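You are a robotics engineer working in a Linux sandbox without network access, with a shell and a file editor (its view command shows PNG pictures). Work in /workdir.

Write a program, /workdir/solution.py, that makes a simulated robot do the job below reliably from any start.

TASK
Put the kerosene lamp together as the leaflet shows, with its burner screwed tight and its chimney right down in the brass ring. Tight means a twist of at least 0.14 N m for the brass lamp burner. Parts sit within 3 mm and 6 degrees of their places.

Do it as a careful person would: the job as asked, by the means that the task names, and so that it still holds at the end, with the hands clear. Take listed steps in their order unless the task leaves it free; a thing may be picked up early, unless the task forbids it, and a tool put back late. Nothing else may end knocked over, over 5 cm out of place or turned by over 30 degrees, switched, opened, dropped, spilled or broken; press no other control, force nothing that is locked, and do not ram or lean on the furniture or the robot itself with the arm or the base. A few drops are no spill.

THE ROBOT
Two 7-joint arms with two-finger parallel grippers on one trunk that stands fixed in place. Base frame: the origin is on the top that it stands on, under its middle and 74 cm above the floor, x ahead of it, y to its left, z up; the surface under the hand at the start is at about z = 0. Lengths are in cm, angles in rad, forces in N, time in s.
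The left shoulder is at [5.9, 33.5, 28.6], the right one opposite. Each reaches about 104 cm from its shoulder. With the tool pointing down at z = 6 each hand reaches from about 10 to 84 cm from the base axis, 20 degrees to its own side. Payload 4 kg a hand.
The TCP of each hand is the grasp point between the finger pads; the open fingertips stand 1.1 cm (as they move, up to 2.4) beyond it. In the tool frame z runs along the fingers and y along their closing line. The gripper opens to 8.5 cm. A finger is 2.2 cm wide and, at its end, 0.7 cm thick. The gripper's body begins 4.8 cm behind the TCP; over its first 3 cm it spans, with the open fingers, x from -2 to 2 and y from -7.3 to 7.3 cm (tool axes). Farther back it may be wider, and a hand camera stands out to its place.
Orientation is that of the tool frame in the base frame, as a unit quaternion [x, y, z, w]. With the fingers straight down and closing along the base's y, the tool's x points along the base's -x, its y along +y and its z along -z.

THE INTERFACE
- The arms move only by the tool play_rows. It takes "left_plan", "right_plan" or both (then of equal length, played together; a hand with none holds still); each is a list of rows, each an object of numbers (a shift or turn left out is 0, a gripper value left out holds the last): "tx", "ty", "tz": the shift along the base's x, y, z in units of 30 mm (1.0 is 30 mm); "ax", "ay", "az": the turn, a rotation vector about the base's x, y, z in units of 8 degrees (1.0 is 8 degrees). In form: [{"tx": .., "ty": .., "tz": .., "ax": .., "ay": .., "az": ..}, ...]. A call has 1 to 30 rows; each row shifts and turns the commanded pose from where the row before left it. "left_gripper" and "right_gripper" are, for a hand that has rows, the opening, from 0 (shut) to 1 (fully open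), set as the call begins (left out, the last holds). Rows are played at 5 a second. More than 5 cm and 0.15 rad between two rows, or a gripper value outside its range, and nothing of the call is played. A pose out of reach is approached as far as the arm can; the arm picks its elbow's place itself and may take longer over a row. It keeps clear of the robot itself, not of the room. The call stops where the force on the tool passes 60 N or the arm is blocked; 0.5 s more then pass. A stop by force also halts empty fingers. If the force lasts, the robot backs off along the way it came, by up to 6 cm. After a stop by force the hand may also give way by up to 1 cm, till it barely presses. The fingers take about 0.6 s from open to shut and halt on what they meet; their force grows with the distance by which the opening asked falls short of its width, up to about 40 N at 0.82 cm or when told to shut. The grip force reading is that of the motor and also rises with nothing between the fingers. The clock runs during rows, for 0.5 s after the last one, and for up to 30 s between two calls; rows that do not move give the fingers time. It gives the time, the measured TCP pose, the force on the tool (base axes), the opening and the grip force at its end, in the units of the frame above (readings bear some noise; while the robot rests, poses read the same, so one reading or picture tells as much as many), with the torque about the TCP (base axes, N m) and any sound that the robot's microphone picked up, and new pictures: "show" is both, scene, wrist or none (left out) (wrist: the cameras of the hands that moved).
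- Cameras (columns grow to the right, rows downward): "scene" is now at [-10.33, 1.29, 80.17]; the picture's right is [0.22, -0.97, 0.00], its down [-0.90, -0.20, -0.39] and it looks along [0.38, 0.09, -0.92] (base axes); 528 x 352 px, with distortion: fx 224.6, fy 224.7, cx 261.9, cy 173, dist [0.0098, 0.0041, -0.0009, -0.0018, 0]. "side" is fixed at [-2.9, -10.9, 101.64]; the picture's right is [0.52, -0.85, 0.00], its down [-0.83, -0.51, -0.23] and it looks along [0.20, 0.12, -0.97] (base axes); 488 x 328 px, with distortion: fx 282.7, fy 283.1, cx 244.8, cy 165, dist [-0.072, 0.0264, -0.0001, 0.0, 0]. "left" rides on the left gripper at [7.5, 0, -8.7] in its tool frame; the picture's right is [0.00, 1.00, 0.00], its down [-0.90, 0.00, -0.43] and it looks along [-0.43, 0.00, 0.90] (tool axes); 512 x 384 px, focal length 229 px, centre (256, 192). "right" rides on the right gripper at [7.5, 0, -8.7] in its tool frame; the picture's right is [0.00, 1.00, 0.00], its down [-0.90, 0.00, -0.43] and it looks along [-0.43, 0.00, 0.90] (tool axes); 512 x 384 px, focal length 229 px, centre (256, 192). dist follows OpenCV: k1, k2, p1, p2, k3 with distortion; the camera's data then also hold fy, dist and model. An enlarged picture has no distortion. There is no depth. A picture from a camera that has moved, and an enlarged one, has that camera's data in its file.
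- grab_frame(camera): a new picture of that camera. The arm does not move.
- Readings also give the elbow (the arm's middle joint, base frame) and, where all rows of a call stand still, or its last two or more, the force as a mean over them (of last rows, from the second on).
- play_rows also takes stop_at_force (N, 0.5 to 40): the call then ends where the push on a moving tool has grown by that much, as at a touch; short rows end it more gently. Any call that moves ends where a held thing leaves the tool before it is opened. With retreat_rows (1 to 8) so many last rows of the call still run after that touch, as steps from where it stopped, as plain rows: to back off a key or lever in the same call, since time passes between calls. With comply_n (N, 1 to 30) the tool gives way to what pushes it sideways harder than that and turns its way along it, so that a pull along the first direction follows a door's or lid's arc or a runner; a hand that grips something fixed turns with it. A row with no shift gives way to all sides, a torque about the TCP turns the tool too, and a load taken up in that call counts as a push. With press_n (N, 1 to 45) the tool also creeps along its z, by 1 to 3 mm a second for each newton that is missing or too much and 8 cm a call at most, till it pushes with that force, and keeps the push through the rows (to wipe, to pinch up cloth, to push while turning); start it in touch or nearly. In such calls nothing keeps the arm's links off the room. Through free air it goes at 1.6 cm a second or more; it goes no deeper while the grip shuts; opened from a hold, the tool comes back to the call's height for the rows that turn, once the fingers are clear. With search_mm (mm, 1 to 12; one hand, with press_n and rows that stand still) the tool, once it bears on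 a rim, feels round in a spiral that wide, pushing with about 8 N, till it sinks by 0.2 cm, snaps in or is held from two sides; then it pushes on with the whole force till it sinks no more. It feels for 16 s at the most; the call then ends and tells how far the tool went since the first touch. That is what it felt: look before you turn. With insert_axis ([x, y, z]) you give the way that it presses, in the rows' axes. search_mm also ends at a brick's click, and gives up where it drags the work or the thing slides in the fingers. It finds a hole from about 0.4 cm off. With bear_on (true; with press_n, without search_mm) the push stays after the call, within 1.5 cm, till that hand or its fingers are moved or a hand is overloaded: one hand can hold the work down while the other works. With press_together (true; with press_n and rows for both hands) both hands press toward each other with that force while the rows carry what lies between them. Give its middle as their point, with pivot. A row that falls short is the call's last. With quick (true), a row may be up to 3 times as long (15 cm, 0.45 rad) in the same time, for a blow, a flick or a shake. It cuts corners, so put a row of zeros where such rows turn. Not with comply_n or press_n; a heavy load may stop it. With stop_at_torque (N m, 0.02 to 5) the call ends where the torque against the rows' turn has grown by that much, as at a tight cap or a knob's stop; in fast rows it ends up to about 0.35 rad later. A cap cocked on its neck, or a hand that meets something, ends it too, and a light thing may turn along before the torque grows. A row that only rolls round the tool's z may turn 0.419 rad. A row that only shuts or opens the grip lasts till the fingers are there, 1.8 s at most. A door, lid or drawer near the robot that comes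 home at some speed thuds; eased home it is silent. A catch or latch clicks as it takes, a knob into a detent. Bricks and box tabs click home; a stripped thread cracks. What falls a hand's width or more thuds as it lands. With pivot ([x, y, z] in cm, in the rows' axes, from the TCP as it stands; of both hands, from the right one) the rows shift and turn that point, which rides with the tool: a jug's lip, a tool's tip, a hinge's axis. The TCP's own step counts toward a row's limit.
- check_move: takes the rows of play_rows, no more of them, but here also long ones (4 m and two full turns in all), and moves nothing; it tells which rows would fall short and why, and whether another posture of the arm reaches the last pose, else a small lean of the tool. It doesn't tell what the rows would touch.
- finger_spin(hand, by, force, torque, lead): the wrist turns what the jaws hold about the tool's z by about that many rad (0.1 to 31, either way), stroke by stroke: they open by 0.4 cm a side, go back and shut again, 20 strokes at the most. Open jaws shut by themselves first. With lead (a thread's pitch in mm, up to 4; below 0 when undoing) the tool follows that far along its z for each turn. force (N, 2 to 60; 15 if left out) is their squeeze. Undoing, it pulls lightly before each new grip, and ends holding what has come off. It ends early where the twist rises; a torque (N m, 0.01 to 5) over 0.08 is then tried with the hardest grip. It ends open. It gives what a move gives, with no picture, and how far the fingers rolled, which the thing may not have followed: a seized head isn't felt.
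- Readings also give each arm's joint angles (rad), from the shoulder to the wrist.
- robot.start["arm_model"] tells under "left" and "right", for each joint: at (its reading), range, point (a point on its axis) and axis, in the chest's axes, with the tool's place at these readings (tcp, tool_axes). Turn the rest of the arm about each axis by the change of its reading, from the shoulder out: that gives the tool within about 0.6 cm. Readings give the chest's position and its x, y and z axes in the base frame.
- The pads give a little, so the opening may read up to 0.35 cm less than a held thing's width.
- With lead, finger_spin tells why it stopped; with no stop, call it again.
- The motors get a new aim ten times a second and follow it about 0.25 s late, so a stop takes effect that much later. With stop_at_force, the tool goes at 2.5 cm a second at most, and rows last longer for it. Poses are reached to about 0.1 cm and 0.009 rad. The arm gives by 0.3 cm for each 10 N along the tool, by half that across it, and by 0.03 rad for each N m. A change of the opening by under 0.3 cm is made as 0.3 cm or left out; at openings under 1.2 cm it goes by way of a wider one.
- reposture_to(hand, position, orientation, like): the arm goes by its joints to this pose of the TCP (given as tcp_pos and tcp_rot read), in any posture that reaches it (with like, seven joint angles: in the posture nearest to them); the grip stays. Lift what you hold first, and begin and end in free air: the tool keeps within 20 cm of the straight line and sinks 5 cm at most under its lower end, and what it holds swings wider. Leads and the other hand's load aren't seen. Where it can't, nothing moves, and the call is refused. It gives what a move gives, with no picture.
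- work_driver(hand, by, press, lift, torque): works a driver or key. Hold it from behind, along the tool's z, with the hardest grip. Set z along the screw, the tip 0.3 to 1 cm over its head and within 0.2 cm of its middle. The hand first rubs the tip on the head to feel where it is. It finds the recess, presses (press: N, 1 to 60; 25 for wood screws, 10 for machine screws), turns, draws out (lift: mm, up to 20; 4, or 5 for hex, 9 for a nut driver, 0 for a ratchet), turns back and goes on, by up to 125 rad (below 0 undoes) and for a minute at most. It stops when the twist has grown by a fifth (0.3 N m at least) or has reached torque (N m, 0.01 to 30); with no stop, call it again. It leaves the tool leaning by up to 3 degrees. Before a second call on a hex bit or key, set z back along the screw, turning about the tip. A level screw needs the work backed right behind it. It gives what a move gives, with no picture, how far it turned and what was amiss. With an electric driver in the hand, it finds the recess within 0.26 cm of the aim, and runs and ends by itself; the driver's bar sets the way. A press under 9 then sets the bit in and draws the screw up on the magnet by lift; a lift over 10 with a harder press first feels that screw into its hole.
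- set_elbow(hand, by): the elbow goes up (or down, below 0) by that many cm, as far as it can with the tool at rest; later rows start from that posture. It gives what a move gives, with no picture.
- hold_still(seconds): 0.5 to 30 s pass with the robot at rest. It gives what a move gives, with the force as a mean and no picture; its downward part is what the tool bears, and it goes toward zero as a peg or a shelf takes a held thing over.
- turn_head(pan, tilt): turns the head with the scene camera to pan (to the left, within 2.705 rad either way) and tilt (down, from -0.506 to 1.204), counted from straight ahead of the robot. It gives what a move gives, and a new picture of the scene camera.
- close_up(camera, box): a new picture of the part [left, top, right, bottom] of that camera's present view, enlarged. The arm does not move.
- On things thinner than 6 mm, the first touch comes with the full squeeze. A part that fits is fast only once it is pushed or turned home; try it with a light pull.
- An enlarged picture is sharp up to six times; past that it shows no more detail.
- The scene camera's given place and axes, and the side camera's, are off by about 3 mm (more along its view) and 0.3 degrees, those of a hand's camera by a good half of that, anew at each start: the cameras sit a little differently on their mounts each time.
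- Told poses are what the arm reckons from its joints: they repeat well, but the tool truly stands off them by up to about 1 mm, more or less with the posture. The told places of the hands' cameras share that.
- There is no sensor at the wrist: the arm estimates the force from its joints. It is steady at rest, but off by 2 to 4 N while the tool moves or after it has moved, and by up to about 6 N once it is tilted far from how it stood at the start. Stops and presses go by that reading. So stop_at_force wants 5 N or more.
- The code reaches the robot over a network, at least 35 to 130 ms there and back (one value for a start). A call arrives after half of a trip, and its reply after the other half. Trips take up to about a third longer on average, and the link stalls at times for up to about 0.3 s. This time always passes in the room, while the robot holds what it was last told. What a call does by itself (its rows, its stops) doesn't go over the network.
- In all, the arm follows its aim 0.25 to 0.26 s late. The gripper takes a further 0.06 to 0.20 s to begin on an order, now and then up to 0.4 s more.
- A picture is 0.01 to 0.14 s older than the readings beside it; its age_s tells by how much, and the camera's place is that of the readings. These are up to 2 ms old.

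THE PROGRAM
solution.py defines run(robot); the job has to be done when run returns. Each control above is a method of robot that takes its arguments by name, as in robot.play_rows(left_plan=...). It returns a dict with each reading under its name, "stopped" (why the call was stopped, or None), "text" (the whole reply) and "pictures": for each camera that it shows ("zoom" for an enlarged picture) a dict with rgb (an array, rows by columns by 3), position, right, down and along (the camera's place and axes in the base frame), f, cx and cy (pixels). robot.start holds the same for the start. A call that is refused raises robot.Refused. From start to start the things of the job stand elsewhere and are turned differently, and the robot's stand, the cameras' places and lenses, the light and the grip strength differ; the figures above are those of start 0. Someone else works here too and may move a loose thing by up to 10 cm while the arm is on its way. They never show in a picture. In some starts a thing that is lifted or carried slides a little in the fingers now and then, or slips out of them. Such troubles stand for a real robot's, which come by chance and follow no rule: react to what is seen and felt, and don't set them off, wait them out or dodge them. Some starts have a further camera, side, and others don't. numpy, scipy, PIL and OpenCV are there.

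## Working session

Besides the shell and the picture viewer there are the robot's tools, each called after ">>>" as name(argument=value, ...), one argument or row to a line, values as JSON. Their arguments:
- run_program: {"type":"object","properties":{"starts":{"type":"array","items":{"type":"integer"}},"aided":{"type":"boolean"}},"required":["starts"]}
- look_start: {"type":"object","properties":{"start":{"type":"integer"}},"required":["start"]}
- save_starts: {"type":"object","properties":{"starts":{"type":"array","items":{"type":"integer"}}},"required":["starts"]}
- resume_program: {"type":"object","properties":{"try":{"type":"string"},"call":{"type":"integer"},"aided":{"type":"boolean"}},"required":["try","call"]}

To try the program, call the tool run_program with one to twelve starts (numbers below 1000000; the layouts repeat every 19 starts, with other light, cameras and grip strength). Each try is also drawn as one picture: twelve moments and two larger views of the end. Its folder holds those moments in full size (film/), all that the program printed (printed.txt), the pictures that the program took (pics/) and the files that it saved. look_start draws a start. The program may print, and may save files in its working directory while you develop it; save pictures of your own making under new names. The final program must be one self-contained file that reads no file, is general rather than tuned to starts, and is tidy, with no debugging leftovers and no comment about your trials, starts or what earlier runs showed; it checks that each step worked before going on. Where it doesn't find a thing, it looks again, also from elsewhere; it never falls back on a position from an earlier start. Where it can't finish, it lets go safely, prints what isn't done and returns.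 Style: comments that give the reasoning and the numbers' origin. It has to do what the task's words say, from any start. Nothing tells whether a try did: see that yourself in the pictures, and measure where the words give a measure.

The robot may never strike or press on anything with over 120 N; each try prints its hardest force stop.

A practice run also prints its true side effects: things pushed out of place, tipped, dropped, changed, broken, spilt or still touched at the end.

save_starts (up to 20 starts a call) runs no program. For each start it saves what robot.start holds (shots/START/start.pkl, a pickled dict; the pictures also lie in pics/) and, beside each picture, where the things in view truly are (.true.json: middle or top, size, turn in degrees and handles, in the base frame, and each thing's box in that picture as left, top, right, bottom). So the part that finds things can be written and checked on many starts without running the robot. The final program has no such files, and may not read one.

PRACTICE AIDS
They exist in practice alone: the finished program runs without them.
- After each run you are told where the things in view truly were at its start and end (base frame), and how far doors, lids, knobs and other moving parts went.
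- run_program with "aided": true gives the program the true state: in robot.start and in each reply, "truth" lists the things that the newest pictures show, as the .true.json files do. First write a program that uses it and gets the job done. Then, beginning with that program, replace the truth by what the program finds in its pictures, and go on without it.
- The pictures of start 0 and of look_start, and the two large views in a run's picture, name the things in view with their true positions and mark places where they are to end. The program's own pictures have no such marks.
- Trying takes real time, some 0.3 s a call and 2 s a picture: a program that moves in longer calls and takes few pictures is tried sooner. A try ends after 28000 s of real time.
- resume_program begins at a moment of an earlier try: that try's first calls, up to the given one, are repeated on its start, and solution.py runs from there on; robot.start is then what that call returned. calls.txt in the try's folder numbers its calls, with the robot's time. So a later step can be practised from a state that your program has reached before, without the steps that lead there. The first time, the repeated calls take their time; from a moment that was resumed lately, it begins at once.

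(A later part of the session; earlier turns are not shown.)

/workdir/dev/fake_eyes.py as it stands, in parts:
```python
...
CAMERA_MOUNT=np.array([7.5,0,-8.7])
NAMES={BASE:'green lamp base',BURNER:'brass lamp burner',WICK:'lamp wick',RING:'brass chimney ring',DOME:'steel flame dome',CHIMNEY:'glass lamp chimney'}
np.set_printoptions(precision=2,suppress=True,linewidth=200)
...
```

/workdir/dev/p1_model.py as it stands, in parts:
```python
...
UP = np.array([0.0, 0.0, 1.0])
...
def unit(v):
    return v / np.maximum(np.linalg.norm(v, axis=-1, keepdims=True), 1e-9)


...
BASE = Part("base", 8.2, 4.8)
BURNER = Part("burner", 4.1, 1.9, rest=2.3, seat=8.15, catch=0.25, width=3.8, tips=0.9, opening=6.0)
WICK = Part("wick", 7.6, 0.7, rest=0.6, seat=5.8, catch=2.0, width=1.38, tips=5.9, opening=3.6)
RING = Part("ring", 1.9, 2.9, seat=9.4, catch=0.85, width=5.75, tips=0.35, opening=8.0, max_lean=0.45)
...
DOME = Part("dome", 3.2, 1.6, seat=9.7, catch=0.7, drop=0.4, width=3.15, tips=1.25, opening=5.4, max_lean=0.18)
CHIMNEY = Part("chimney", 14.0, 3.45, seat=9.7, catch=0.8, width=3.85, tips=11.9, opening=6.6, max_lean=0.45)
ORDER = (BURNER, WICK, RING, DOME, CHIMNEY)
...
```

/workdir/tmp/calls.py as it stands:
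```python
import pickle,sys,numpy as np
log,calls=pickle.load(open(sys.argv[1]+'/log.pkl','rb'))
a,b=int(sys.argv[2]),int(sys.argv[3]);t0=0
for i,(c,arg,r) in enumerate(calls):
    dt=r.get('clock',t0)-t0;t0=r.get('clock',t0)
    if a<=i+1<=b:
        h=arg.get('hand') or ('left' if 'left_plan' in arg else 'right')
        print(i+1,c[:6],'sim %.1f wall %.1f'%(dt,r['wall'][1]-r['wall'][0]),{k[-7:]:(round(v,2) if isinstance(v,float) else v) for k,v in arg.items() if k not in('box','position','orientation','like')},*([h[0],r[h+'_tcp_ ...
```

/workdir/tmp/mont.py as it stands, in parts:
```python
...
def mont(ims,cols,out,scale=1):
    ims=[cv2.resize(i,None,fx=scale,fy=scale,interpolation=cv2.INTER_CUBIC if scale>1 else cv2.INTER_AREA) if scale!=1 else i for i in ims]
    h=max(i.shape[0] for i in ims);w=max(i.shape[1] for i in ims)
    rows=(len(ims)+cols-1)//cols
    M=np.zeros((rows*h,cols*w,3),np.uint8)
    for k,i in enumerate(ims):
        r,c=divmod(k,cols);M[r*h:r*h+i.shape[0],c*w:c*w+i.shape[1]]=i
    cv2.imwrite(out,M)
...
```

```bash
cd /workdir; python3 tmp/calls.py runs/014_start8 38 55 q | cut -c1-260 | sed 's/play_r//;s/wall [0-9.]*//'; python3 - <<'E'
import pickle
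log,calls=pickle.load(open('/workdir/runs/014_start2/log.pkl','rb'))
for i,(c,a,r) in enumerate(calls):
    if r.get('stopped') and 'left the tool' in r['stopped']: k=i
for c,a,r in calls[k-3:k+3]:
    print(c,a,r.get('clock'),r.get('left_tcp_pos'),r.get('left_finger_gap'),r.get('left_grasp_force'),[(t['centre'],t['tilt']) for t in r['truth'] if 'dome' in t['name']],[l for l in r['text'].split('\n') if 'sound' in l or 'hear' in l or 'thud' in l])
print(calls[k][2]['text'])
log,calls=pickle.load(open('/workdir/runs/014_start7/log.pkl','rb'))
for c,a,r in calls:
    t=[(t['centre'],t['tilt']) for t in r['truth'] if 'ring' in t['name']]
    if t and 5.5<r.get('left_finger_gap',0)<6: print(r['clock'],r['left_tcp_pos'],r['left_finger_gap'],t)
E
```

```text
38  sim 3.9  {'ht_plan': 16} r [33.08, -32.96, 42.09] F [-0.1, 0.4, -1.3] T [-0.13, -0.08, -0.02] 5.98 0.1 [0.6, -0.1, 0.5, 1.6, 0.1, 1.7, -0.1] 
39  sim 5.6  {'ft_plan': 25, 'gripper': 0.59} l [14.54, -10.64, 17.87] F [0.9, -1.5, 0.6] T [0.15, 0.25, -0.16] 5.04 0.0 [1.3, 0.4, -0.0, 1.7, 0.0, 1.0, -1.9] 
40 close_ sim 0.0  {'camera': 'left'}
41  sim 1.3  {'ft_plan': 3} l [14.58, -10.68, 14.98] F [1.0, -0.5, 0.9] T [0.03, 0.15, -0.01] 5.04 0.1 [1.3, 0.5, -0.0, 1.7, 0.0, 0.9, -1.9] 
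42  sim 2.1  {'ft_plan': 8, 't_force': 7} l [14.61, -10.68, 11.25] F [0.9, -1.7, -0.5] T [0.04, 0.26, 0.0] 5.04 0.1 [1.3, 0.6, -0.0, 1.8, 0.0, 0.8, -1.9] 
43  sim 1.0  {'ft_plan': 2} l [14.49, -10.65, 11.39] F [0.1, -1.5, 0.0] T [0.08, 0.02, -0.11] 5.04 0.0 [1.3, 0.6, -0.0, 1.8, 0.0, 0.8, -1.9] 
44  sim 1.1  {'ft_plan': 1, 'gripper': 0.0} l [14.48, -10.6, 11.38] F [0.3, -0.4, 0.8] T [0.14, 0.23, -0.07] 3.67 42.8 [1.3, 0.6, -0.0, 1.8, 0.0, 0.8, -1.9] 
45  sim 6.4  {'ft_plan': 15, 'press_n': 15.0} l [14.66, -10.57, 11.19] F [2.4, 6.3, 14.6] T [-0.01, 0.24, -0.03] 3.67 43.1 [0.8, 0.8, -1.0, 1.8, 0.8, 1.0, 1.1] 
46  sim 1.6  {'ft_plan': 1, 'gripper': 0.59} l [14.65, -10.56, 11.19] F [0.6, -0.2, 0.7] T [-0.1, 0.31, -0.03] 5.0 0.0 [0.8, 0.8, -1.0, 1.8, 0.8, 1.0, 1.1] 
47  sim 3.5  {'ft_plan': 12} l [14.41, -10.73, 10.57] F [-0.1, 0.7, -1.5] T [-0.13, 0.06, -0.03] 5.0 0.1 [2.0, 0.7, 0.9, 1.8, -0.7, 1.0, -1.3] 
48  sim 1.5  {'ft_plan': 1, 'gripper': 0.0} l [14.37, -10.69, 10.55] F [-0.9, 1.8, -1.3] T [-0.12, 0.17, -0.11] 3.64 42.9 [2.0, 0.7, 0.9, 1.8, -0.7, 1.0, -1.2] 
49  sim 6.4  {'ft_plan': 15, 'press_n': 15.0} l [14.88, -10.9, 10.37] F [6.4, 4.3, 14.7] T [-0.17, 0.15, 0.0] 3.64 42.7 [1.2, 0.6, -0.2, 1.8, 0.2, 0.8, 1.7] 
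50  sim 1.4  {'ft_plan': 1, 'gripper': 0.59} l [14.89, -10.91, 10.38] F [0.1, 1.2, -0.5] T [-0.21, 0.22, -0.02] 5.08 0.0 [1.2, 0.6, -0.2, 1.8, 0.2, 0.8, 1.7] 
51  sim 3.9  {'ft_plan': 12} l [14.05, -10.4, 10.14] F [0.0, 0.1, -0.2] T [-0.15, 0.17, 0.03] 5.08 0.0 [2.0, 0.8, 1.0, 1.8, -0.8, 1.0, -1.2] 
52  sim 1.7  {'ft_plan': 1, 'gripper': 0.0} l [14.13, -10.6, 10.33] F [2.1, -2.8, 2.0] T [-0.26, 0.2, -0.08] 3.64 42.6 [2.0, 0.7, 1.0, 1.8, -0.8, 1.0, -1.2] 
53  sim 6.4  {'ft_plan': 15, 'press_n': 15.0} l [14.38, -11.0, 10.12] F [3.8, -5.6, 14.7] T [0.13, 0.04, -0.04] 3.64 42.8 [1.3, 0.6, -0.2, 1.8, 0.1, 0.7, 1.7] 
54  sim 1.4  {'ft_plan': 1, 'gripper': 0.59} l [14.37, -10.96, 10.11] F [0.2, -1.5, -0.6] T [0.14, 0.18, -0.12] 5.04 0.0 [1.3, 0.6, -0.2, 1.8, 0.1, 0.7, 1.7] 
55  sim 3.8  {'ft_plan': 12} l [14.27, -10.04, 10.11] F [1.5, -1.1, -1.3] T [0.13, 0.32, -0.03] 5.08 0.0 [2.0, 0.8, 1.0, 1.9, -0.8, 1.0, -1.2] 
close_up {'camera': 'left', 'box': [184, 151, 327, 259]} None None None None [([36.2, 51.3, 1.6], 0)] []
play_rows {'left_plan': 6, 'stop_at_force': 7} 207.0 [36.36, 51.35, 3.75] 5.4 0.1 [([36.2, 51.3, 1.6], 0)] []
play_rows {'left_plan': 1, 'left_gripper': 0.0} 208.7 [36.33, 51.45, 3.74] 3.16 26.3 [([36.2, 51.4, 1.6], 0)] []
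play_rows {'left_plan': 7} 210.1 [36.3, 51.37, 14.67] 0.0 19.7 [([41.9, 52.7, 1.6], 180)] []
play_rows {'left_plan': 1, 'left_gripper': 0.6352941176470589} 211.4 [36.33, 51.38, 14.68] 5.35 0.2 [([41.9, 52.7, 1.6], 180)] []
play_rows {'left_plan': 6} 213.3 [36.3, 51.36, 28.09] 5.35 0.1 [([41.9, 52.7, 1.6], 180)] []
clock: 210.1
left_tcp_pos: [36.3, 51.37, 14.67]
left_tcp_rot: [0.965, 0.259, -0.04, 0.011]
left_force: [-1.0, -0.2, 0.0]
left_torque: [0.04, -0.13, -0.11]
left_finger_gap: 0.0
left_grasp_force: 19.7
left_joint angles: [-0.557, 0.382, -0.014, 1.969, 0.009, 0.874, 0.014]
left_elbow: [19.0, 41.68, 67.59]
right_tcp_pos: [15.35, 15.83, 17.93]
right_tcp_rot: [0.965, 0.261, -0.001, -0.001]
right_force: [0.5, -0.1, -0.4]
right_torque: [-0.04, 0.05, 0.07]
right_finger_gap: 8.01
right_grasp_force: 0.0
right_joint angles: [0.949, 0.677, -0.728, 1.504, 0.473, 1.141, -1.237]
right_elbow: [21.7, -12.29, 61.7]
left joints allow a turn about the tool's z of: [4.363, -4.363]
chest position: [0.01, -0.01, 28.57]
chest axes: [[1.0, 0.0, 0.0], [0.0, 1.0, 0.0], [0.0, 0.0, 1.0]]
head pan, tilt: [-0.002, 1.201]
stopped in row 5 (left hand): the held thing left the tool; the commanded pose is now the measured one
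176.5 [7.17, -14.14, 2.38] 5.64 [([7.2, -14.2, 1.0], 0)]
178.5 [7.16, -14.15, 17.81] 5.64 [([7.2, -14.2, 16.4], 0)]
185.2 [31.48, 30.47, 17.84] 5.54 [([31.5, 30.5, 18.0], 0)]
186.9 [28.77, 25.93, 14.96] 5.54 [([28.8, 25.9, 15.1], 0)]
191.1 [28.87, 26.15, 10.26] 5.54 [([28.9, 26.1, 10.4], 0)]
```

```bash
cd /workdir; cat > tmp/data.py <<'E'
import pickle,glob,numpy as np,cv2,sys,re
sys.path.insert(0,'/workdir/tmp');from mont import mont
def load(pat='01[234]'):
    D=[]
    for f in sorted(glob.glob(f'/workdir/runs/{pat}_*/log.pkl')):
        log,_=pickle.load(open(f,'rb'))
        for i,m in enumerate(log): m['id']=f.split('/')[-2].replace('start','')+':%d'%i; D.append(m)
    return D
def bgr(m):
    im=m['pic']['rgb'][:,:,::-1].copy();cv2.putText(im,m['id'],(3,22),0,.7,(0,255,255),2);return im
E
python3 - <<'E'
import sys;sys.path.insert(0,'tmp')
from data import *
D=load();print(len(D))
ims=[]
for part in ('burner','wick','ring','dome','chimney'):
    S=[m for m in D if m.get('part')==part and m['kind']=='held'];ims+=[bgr(m) for m in S[3:17:2]][:7]
mont(ims,7,'tmp/a.png',.5)
ims=[]
for n in range(6):
    S=[m for m in D if m['kind']==('lamp' if n<5 else 'seated') and len(m['fitted'])==n];ims+=[bgr(m) for m in S[::max(1,len(S)//7)]][:7]
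mont(ims,7,'tmp/b.png',.5)
E
```

```text
727
```

View /workdir/tmp/a.png

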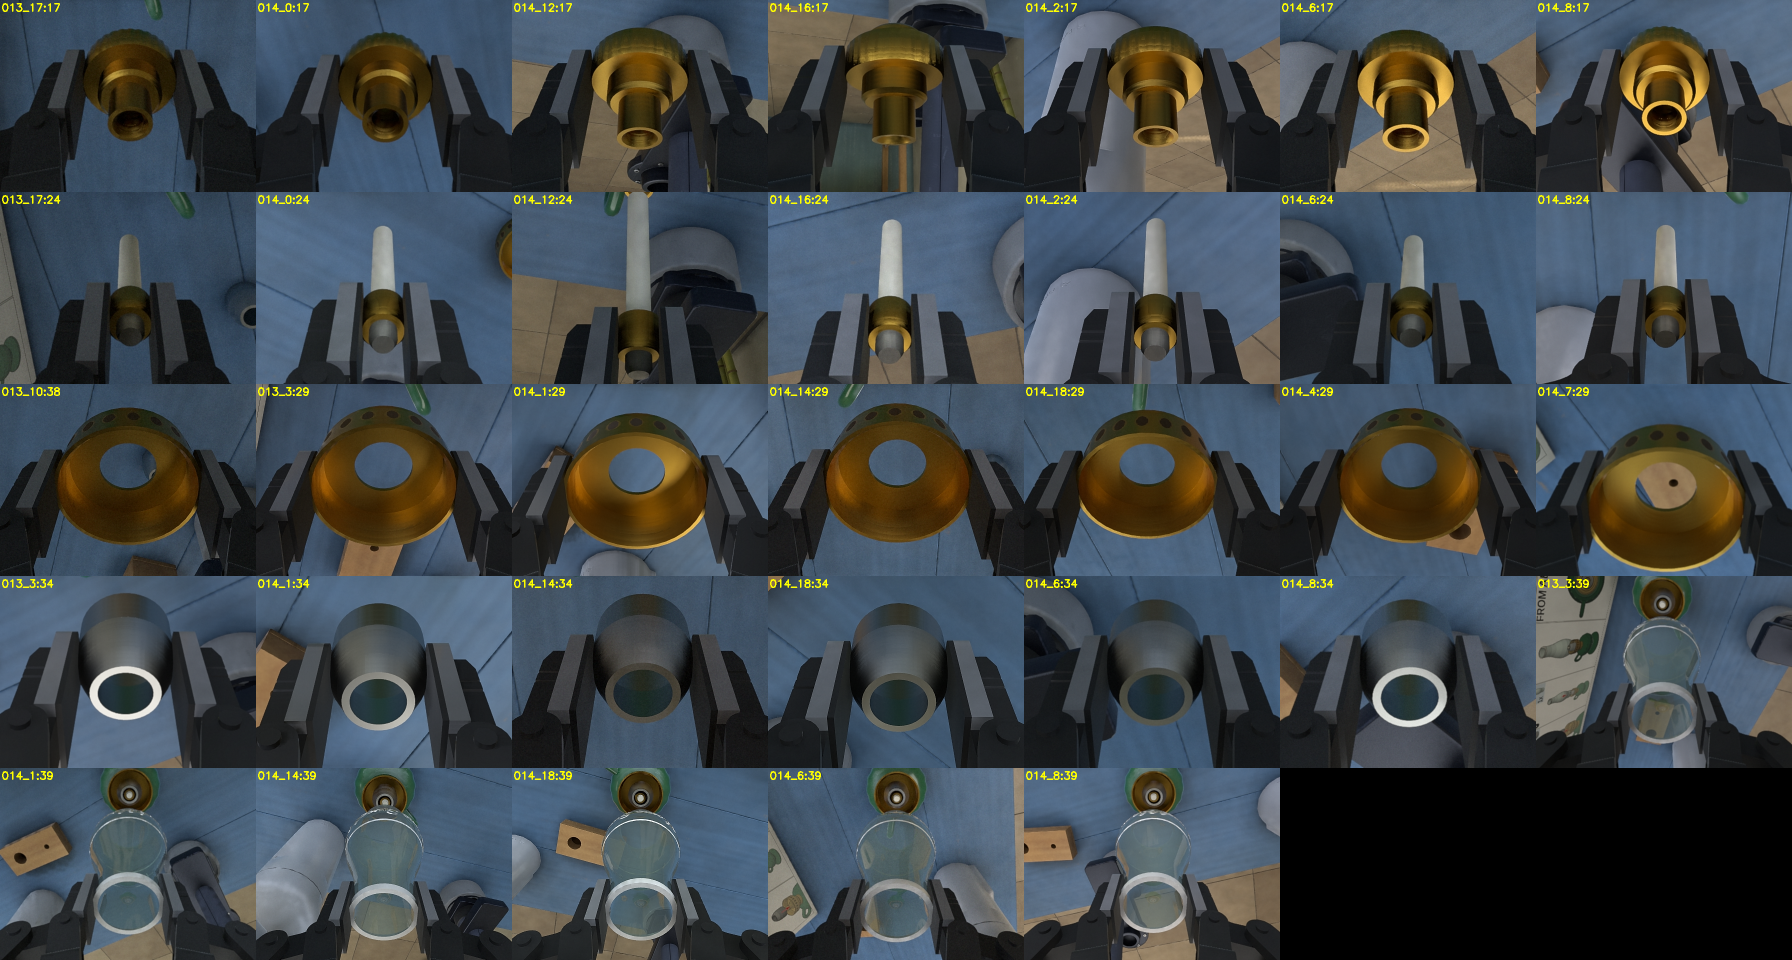

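View /workdir/tmp/b.png

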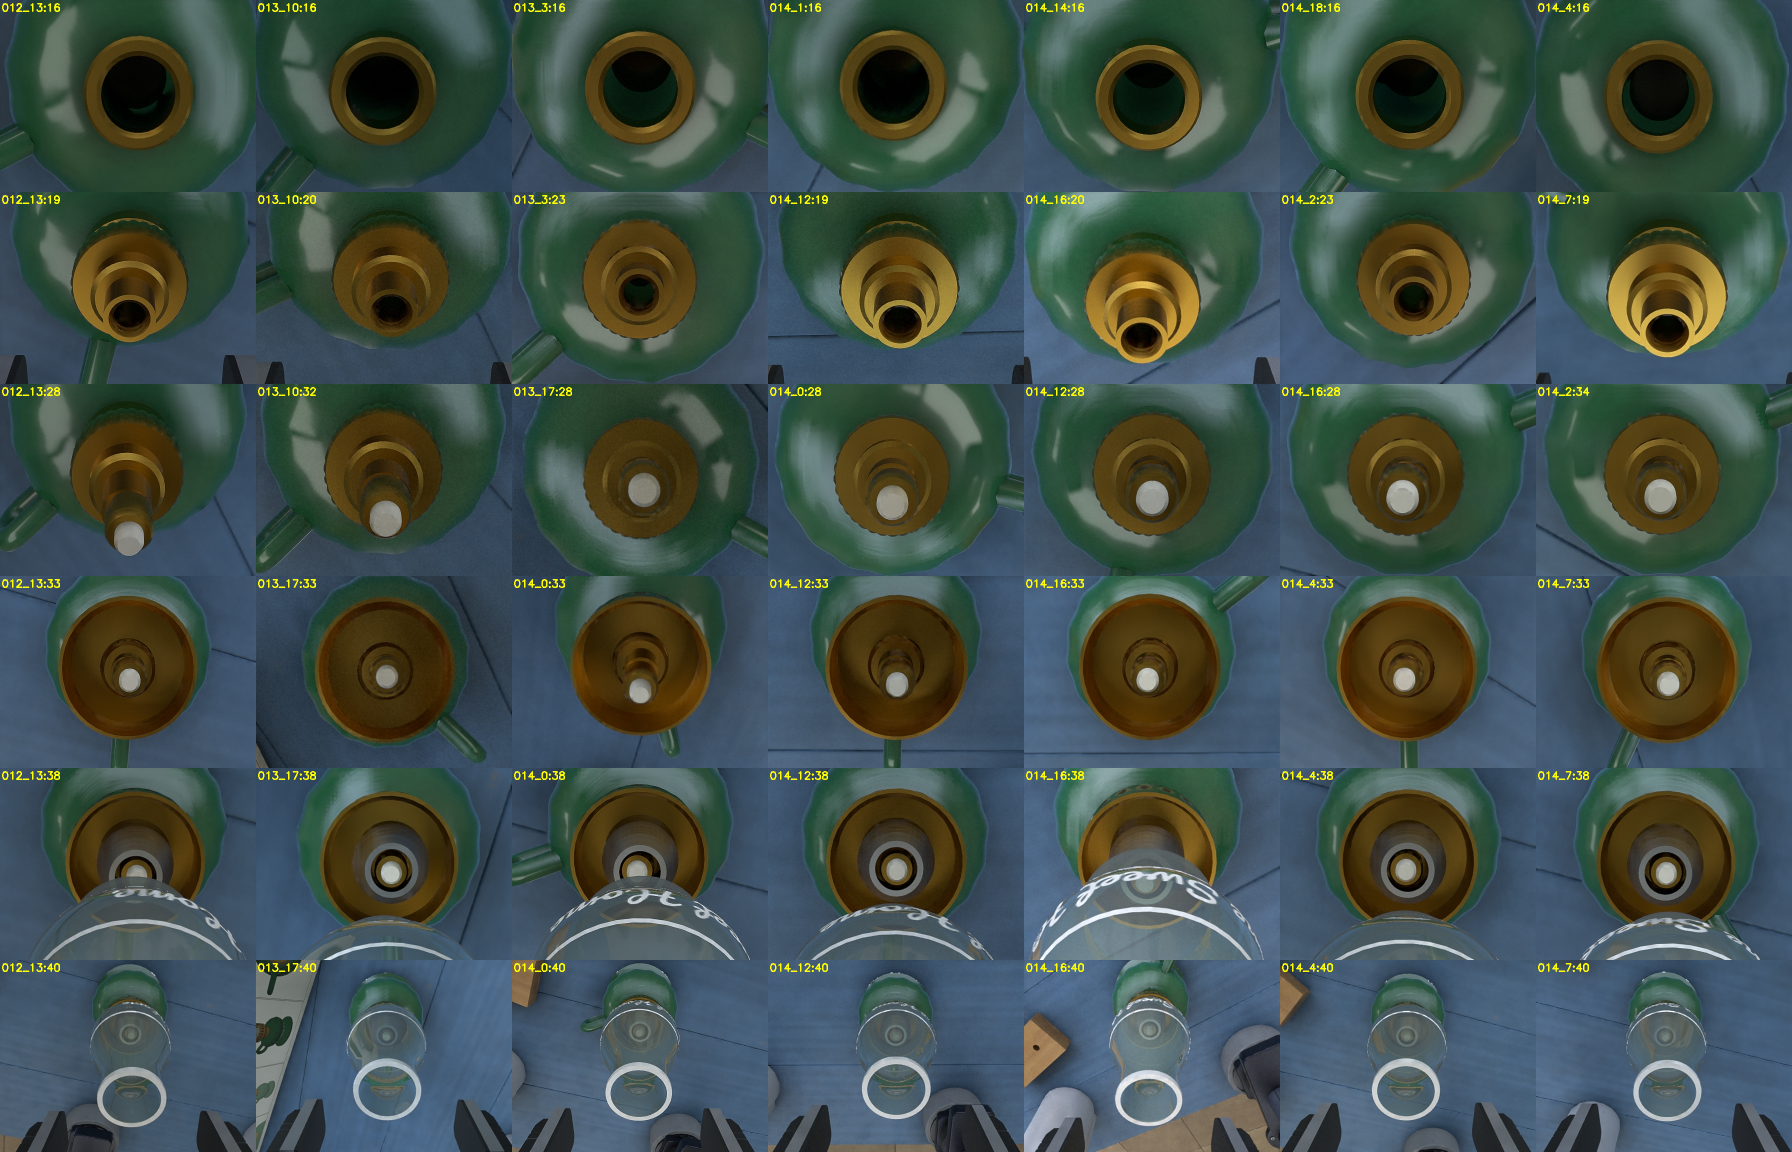

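```bash
cd /workdir; cat > dev/p3a_fit.py <<'E'


# ---------------------------------------------------------------- fitting shapes to pictures

class View:
    """An enlarged picture, which has no distortion, with its camera and its edges."""

    def __init__(self, picture, shrink=1.0):
        self.picture, self.origin = picture, np.array(picture["position"], float)
        self.axes = np.array([picture["right"], picture["down"], picture["along"]], float)
        rgb = picture["rgb"].astype(np.float32)
        self.rgb = cv2.resize(rgb, None, fx=shrink, fy=shrink, interpolation=cv2.INTER_AREA) if shrink < 1 else rgb
        self.f = picture["f"] * shrink
        self.centre = np.array([picture["cx"], picture["cy"]]) * shrink - 0.5
        self.size = np.array(self.rgb.shape[1::-1])
        # Square roots even out the grain, and give an edge in the shade nearly its full worth.
        smooth = cv2.GaussianBlur(np.sqrt(self.rgb + 4), (0, 0), 1.2 if shrink == 1 else 0.7)
        dx, dy = (cv2.Sobel(smooth, -1, *order, scale=1 / 8) for order in ((1, 0), (0, 1)))
        self.tensor = np.dstack([(dx * dx).sum(2), (dx * dy).sum(2), (dy * dy).sum(2)])
        self.maps = None

    def project(self, points):
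        local = (points - self.origin) @ self.axes.T
        return self.centre + self.f * local[..., :2] / np.maximum(local[..., 2:], 0.1)

    def rays(self, pixels):
        flat = (pixels - self.centre) / self.f
        return np.concatenate([flat, np.ones_like(flat[..., :1])], -1) @ self.axes

    def on_plane(self, pixels, point, normal=UP):
        rays = self.rays(pixels)
        return self.origin + rays * ((point - self.origin) @ normal / (rays @ normal))[..., None]

    def scale(self, point):
        """Pixels to a cm at this point."""
        return self.f / max((point - self.origin) @ self.axes[2], 1.0)

    def shows(self, pixels, margin=2):
        return ((pixels >= margin) & (pixels < self.size - 1 - margin)).all(-1)

    def trace(self, points, tangents):
        """The pixels of points on edges, and the unit normals of those edges in the picture."""
        pixels = self.project(points)
        along = unit(self.project(points + 0.01 * tangents) - pixels)
        return pixels, along[:, ::-1] * [1, -1]

    def contrast(self, pixels, normals):
        """The colour gradient along each normal, at a row of pixels for each."""
        xx, xy, yy = np.moveaxis(cv2.remap(self.tensor, pixels.astype(np.float32), None, cv2.INTER_LINEAR), -1, 0)
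        x, y = normals[:, :1], normals[:, 1:]
        return np.sqrt(np.maximum(xx * x * x + 2 * xy * x * y + yy * y * y, 0)), np.sqrt(xx + yy) + 1e-6

    def edge_maps(self):
        """For each of 8 directions, how surely an edge runs through each pixel, from 0 to 1."""
        if self.maps is None:
            xx, xy, yy = np.moveaxis(self.tensor, -1, 0)
            whole = np.sqrt(xx + yy) + 1e-6
            # An edge counts as it stands out from the grain and from the clutter round it.
            worth = np.minimum(whole / (cv2.GaussianBlur(whole, (0, 0), 2.5) + 2 * np.median(whole) + 0.02), 1)
            self.maps = [worth * ((xx * np.cos(a) ** 2 + xy * np.sin(2 * a) + yy * np.sin(a) ** 2) / whole ** 2) ** 3
                         for a in np.arange(8, dtype=np.float32) * np.pi / 8]
        return self.maps


class Shape:
    """One part, or several on one axis, as the circles and outlines that a camera can see of it."""
    CELL = 0.02

    def __init__(self, stack):
        self.top = max(z + part.height for part, z in stack)
        self.circles = np.concatenate([np.add(part.circles, [0, z]) for part, z in stack])
        self.sides = np.concatenate([np.add(list(zip(part.outline, part.outline[1:])), [0, z])[part.plain_from:]
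                                     for part, z in stack])
        solid = np.zeros((int(self.top / self.CELL) + 12, 260), np.uint8)
        for part, z in stack:
            if part is not CHIMNEY:  # which is clear glass
                cv2.fillPoly(solid, [np.round(np.add(part.outline, [0, z + 0.1]) / self.CELL).astype(np.int32)], 1)
        self.solid = cv2.erode(solid, np.ones((5, 5)))  # so that an edge doesn't hide itself

    def edges(self, eye, foot, axis, spacing):
        """Points on the edges that are in sight of eye, their tangents, and their numbers."""
        height = (eye - foot) @ axis
        out = eye - foot - height * axis + 1e-4 * np.cross(axis, [0.6, 0.8, 0.1])
        frame, away = np.array([unit(out), np.cross(axis, unit(out)), axis]), np.linalg.norm(out)
        rows = []  # radius, angle, height, and the tangent outward, round and up
        for number, (r, z) in enumerate(self.circles):
            angle = np.arange(0.5, count := int(2 * np.pi * r / spacing) + 4) * 2 * np.pi / count
            rows.append(np.outer(np.ones(count), [r, 0, z, 0, 1, 0, number]) + np.outer(angle, [0, 1, 0, 0, 0, 0, 0]))
        for number, (low, high) in enumerate(self.sides, len(self.circles)):
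            (dr, dz), length = high - low, np.linalg.norm(high - low)
            if dz > 0.25:  # an outer wall has an outline where the line of sight grazes it
                cosine = (low[0] + dr / dz * (height - low[1])) / away
                if abs(cosine) < 0.98:
                    count = int(length * np.sin(np.arctan2(away, abs(height - low[1]))) / spacing) + 1
                    rows += [[[low[0] + s * dr, side * np.arccos(cosine), low[1] + s * dz, dr, 0, dz, number]
                              for s in np.arange(0.5, count) / count for side in (-1, 1)]]
        r, angle, z, dr, around, dz, numbers = np.concatenate(rows).T
        cos, sin = np.cos(angle), np.sin(angle)
        points, tangents = np.c_[r * cos, r * sin, z], np.c_[dr * cos - around * sin, dr * sin + around * cos, dz]
        path = points[:, None] + unit([away, 0, height] - points)[:, None] * np.geomspace(0.05, 9, 36)[:, None]
        column = np.minimum(np.hypot(path[..., 0], path[..., 1]) / self.CELL, 259).astype(int)
        row = np.clip((path[..., 2] + 0.1) / self.CELL, 0, len(self.solid) - 1).astype(int)
        seen = ~self.solid[row, column].any(1)
        return foot + points[seen] @ frame, unit(tangents[seen]) @ frame, numbers[seen].astype(int)


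@dataclass
class Sight:
    """A pose of a shape, and the share of its edges that a picture bears out."""
    foot: np.ndarray
    axis: np.ndarray
    score: float = 0.0


def slide(view, shape, guess, reach, plane=UP):
    """Slide the shape's edges over the picture, by up to reach cm; the best place in the plane."""
    scale = view.scale(guess.foot + guess.axis * shape.top * 0.7)
    points, tangents, _ = shape.edges(view.origin, guess.foot, guess.axis, 4 / scale)
    pixels, normals = view.trace(points, tangents)
    span, maps = int(reach * scale) + 1, view.edge_maps()
    votes = np.zeros((2 * span + 1, 2 * span + 1), np.float32)
    directions = np.round(np.arctan2(normals[:, 1], normals[:, 0]) * 8 / np.pi).astype(int) % 8
    for (u, v), direction in zip(np.round(pixels).astype(int) - span, directions):
        window = maps[direction][max(v, 0):max(v + 2 * span + 1, 0), max(u, 0):max(u + 2 * span + 1, 0)]
        votes[max(-v, 0):, max(-u, 0):][:window.shape[0], :window.shape[1]] += window
    _, best, _, shift = cv2.minMaxLoc(votes)
    middle = points.mean(0)
    moved = view.on_plane(view.project(middle) + shift - span, middle, plane) - middle
    return Sight(guess.foot + moved, guess.axis, best / len(points))


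def nearest_edges(view, pixels, normals, reach):
    """How far along each normal the best edge lies, in pixels, and how sure it is, from 0 to 1."""
    steps = np.arange(-np.ceil(reach) - 1, np.ceil(reach) + 2)
    across, whole = view.contrast(pixels[:, None] + steps[:, None] * normals[:, None], normals)
    before, at, after = across[:, :-2], across[:, 1:-1], across[:, 2:]
    sure = at ** 2 / (at ** 2 + 0.12 ** 2) * (at / whole[:, 1:-1]) ** 6 * ((at >= before) & (at > after))
    pick = np.arange(len(pixels)), (sure * np.exp(-(steps[1:-1] / reach) ** 2)).argmax(1)
    between = 0.5 * (before - after)[pick] / np.minimum((before - 2 * at + after)[pick], -1e-6)
    return steps[1:-1][pick[1]] + np.clip(between, -0.5, 0.5), sure[pick] * view.shows(pixels)


def refine(view, shape, start, rise, tilt):
    """Draw the shape onto the picture's edges; rise and tilt say how far it may be off in those."""
    foot, axis = start.foot, start.axis
    scale = view.scale(foot + axis * shape.top * 0.7)
    slack, off = np.array([9, 9, rise, tilt, tilt, tilt]), np.zeros(6)
    for reach in (0.14, 0.11, 0.08, 0.06, 0.05, 0.04, 0.04, 0.04):
        reach = max(reach * scale, 2.0)
        points, tangents, _ = shape.edges(view.origin, foot, axis, 5 / scale)
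        pixels, normals = view.trace(points, tangents)
        miss, sure = nearest_edges(view, pixels, normals, reach)
        middle = points.mean(0)
        # How each edge moves along its normal with a shift, and with a turn about the middle.
        sway = np.stack([((view.project(points + 0.01 * e) - pixels) * normals).sum(1) * 100 for e in np.eye(3)], 1)
        sway = np.c_[sway, np.cross(points - middle, sway)]
        step = np.zeros(6)
        for _ in range(4):
            # Neighbouring points err together, so all of them count as about 30 of 0.01 cm each.
            weight = sure / (1 + ((miss - sway @ step) / (0.4 * reach)) ** 2) ** 2
            weight *= 30 / len(points) / (0.01 * scale + 0.3) ** 2
            step = np.linalg.solve((sway.T * weight) @ sway + np.diag(slack ** -2.0),
                                   (sway.T * weight) @ miss - off / slack ** 2)
        turning = Rotation.from_rotvec(step[3:]).as_matrix()
        foot, axis, off = middle + turning @ (foot - middle) + step[:3], turning @ axis, off + step
    return Sight(foot, axis, np.mean(sure / (1 + ((miss - sway @ step) / (0.6 * reach)) ** 4)))
E
cat > dev/profiles.py <<'E'
def setp(p,outline,circles,plain_from=0): p.outline,p.circles,p.plain_from=outline,circles,plain_from
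setp(BASE,[(0,0),(4.6,0),(4.6,.5),(2.5,1.5),(4.3,3),(4.7,4.5),(4.2,5.9),(3,6.7),(1.65,7.0),(1.65,8.05),(1.5,8.2),(1.27,8.2),(1.12,8.05),(1.12,7),(0,7)],[(1.65,8.05),(1.5,8.2),(1.27,8.2),(1.12,8.05)],8)
setp(BURNER,[(.45,0),(1.08,0),(1.08,.7),(1.9,.7),(1.9,1.8),(1.8,1.9),(1.19,1.9),(1.19,2.62),(1.02,2.8),(.75,2.8),(.75,4.1),(.6,4.1),(.45,3.9)],[(1.9,.75),(1.85,1.9),(1.19,1.9),(1.19,2.62),(1.02,2.8),(.75,2.8),(.75,4.1),(.6,4.1),(.45,3.9)])
setp(WICK,[(0,0),(.35,0),(.35,5.8),(.69,5.8),(.69,7.05),(.38,7.05),(.38,7.6),(0,7.6)],[(.33,0.03),(.69,5.8),(.69,7.05),(.38,7.05),(.36,7.56)])
setp(RING,[(1.25,0),(2.85,0),(2.85,1.9),(2.7,1.9),(2.55,1.5),(2.55,.3),(1.25,.3)],[(2.85,0),(2.85,1.9),(2.7,1.9),(1.25,.3),(1.25,0)])
setp(DOME,[(1.25,0),(1.58,0),(1.58,1.5),(1.42,2.4),(1.05,3.2),(.8,3.2),(1.2,2.3),(1.25,1.5)],[(1.58,0),(1.58,1.5),(1.05,3.2),(.8,3.2),(1.25,0)])
setp(CHIMNEY,[(2.5,0),(2.5,1.7),(2.9,3),(3.35,4.7),(3.45,6),(3.2,7.7),(2.5,10),(1.95,12),(1.95,14),(1.7,14)],[(2.0,14),(1.7,14),(3.2,7.7)])
E
cat > tmp/vis.py <<'E'
import sys;sys.path.insert(0,'/workdir/tmp')
from data import *
import os
for f in os.environ.get('SRC','p1_model p3a_fit profiles').split(): exec(open(f'/workdir/dev/{f}.py').read())
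np.set_printoptions(precision=3,suppress=True,linewidth=200)
NAMES={BASE:'green lamp base',BURNER:'brass lamp burner',WICK:'lamp wick',RING:'brass chimney ring',DOME:'steel flame dome',CHIMNEY:'glass lamp chimney'}
PN={p.name:p for p in NAMES}
def tfoot(m,part):
    t=m['truth'][NAMES[part]];c=np.array(t['centre'],float)
    if part is BASE: c[:2]+=1.7*np.array([np.cos(np.radians(t['yaw'])),np.sin(np.radians(t['yaw']))])
    c[2]-=part.height/2
    if part is RING:c[2]-=.03
    return c
def draw(m,view,shape,s,col=(0,0,255),im=None):
    im=bgr(m) if im is None else im
    p,t,n=shape.edges(view.origin,s.foot,s.axis,5/view.scale(s.foot+s.axis*shape.top*.7))
    for u in view.project(p): cv2.circle(im,tuple(np.round(u*8).astype(int).tolist()),6,col,-1,cv2.LINE_AA,3)
    cv2.putText(im,'%.2f'%s.score,(3,50),0,.7,(0,255,255),2)
    return im
E
python3 - <<'E'
import sys;sys.path.insert(0,'tmp')
from vis import *
import time
D=load();ims=[]
for part in ORDER:
    sh=Shape([(part,0)])
    for kind in ('held','standing'):
        S=[m for m in D if m.get('part')==part.name and m['kind']==kind]
        for m in (S[6],S[9]) if kind=='held' else (S[13],):
            t0=time.time();v=View(m['pic']);f=tfoot(m,part);lo=View(m['pic'],min(1,18/v.scale(f+UP*part.height*.7)))
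            s=slide(lo,sh,Sight(f,UP),1.0);r=refine(v,sh,s,.3,.03)
            print(part.name,kind,s.foot-f,round(s.score,2),r.foot-f,r.axis,round(r.score,2),'%.2fs'%(time.time()-t0))
            ims.append(draw(m,v,sh,r))
mont(ims,4,'tmp/a.png',.9)
E
```

```text
burner held [ 0.181 -0.317  0.   ] 0.64 [ 0.005 -0.01  -0.34 ] [ 0.008 -0.013  1.   ] 0.58 0.04s
burner held [-0.175  0.067  0.   ] 0.53 [-0.102  0.054  0.061] [0.    0.005 1.   ] 0.56 0.04s
burner standing [ 0.194 -0.34   0.   ] 0.65 [ 0.172 -0.16  -0.368] [-0.017 -0.005  1.   ] 0.51 0.03s
wick held [ 0.254 -0.055  0.   ] 0.56 [ 0.109 -0.023 -0.163] [ 0.009 -0.     1.   ] 0.38 0.02s
wick held [-0.156  0.212  0.   ] 0.64 [-0.181  0.168 -0.077] [-0.012  0.006  1.   ] 0.42 0.02s
wick standing [ 0.366 -0.053  0.   ] 0.58 [-0.044  0.011 -0.346] [ 0.026 -0.014  1.   ] 0.43 0.02s
ring held [0.089 0.01  0.   ] 0.79 [ 0.022 -0.082  0.094] [0.    0.003 1.   ] 0.65 0.03s
ring held [0.167 0.066 0.   ] 0.7 [0.187 0.084 0.053] [-0.028  0.002  1.   ] 0.47 0.03s
ring standing [-0.056 -0.     0.   ] 0.7 [-0.061 -0.154  0.278] [-0.018  0.024  1.   ] 0.5 0.03s
dome held [-0.145  0.001  0.   ] 0.71 [0.146 0.044 0.326] [ 0.001 -0.008  1.   ] 0.85 0.03s
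dome held [-0.065 -0.225  0.   ] 0.68 [-0.009 -0.106  0.182] [ 0.003 -0.004  1.   ] 0.79 0.03s
dome standing [-0.068  0.112  0.   ] 0.64 [0.121 0.1   0.332] [-0.002 -0.002  1.   ] 0.67 0.03s
chimney held [ 0.182 -0.003  0.   ] 0.5 [ 0.215  0.083 -0.165] [-0.01  -0.007  1.   ] 0.46 0.03s
chimney held [-0.273 -0.181  0.   ] 0.51 [-0.123 -0.176  0.152] [-0.001  0.004  1.   ] 0.47 0.03s
chimney standing [0.    0.106 0.   ] 0.54 [0.456 0.1   0.281] [-0.023  0.     1.   ] 0.6 0.03s
```

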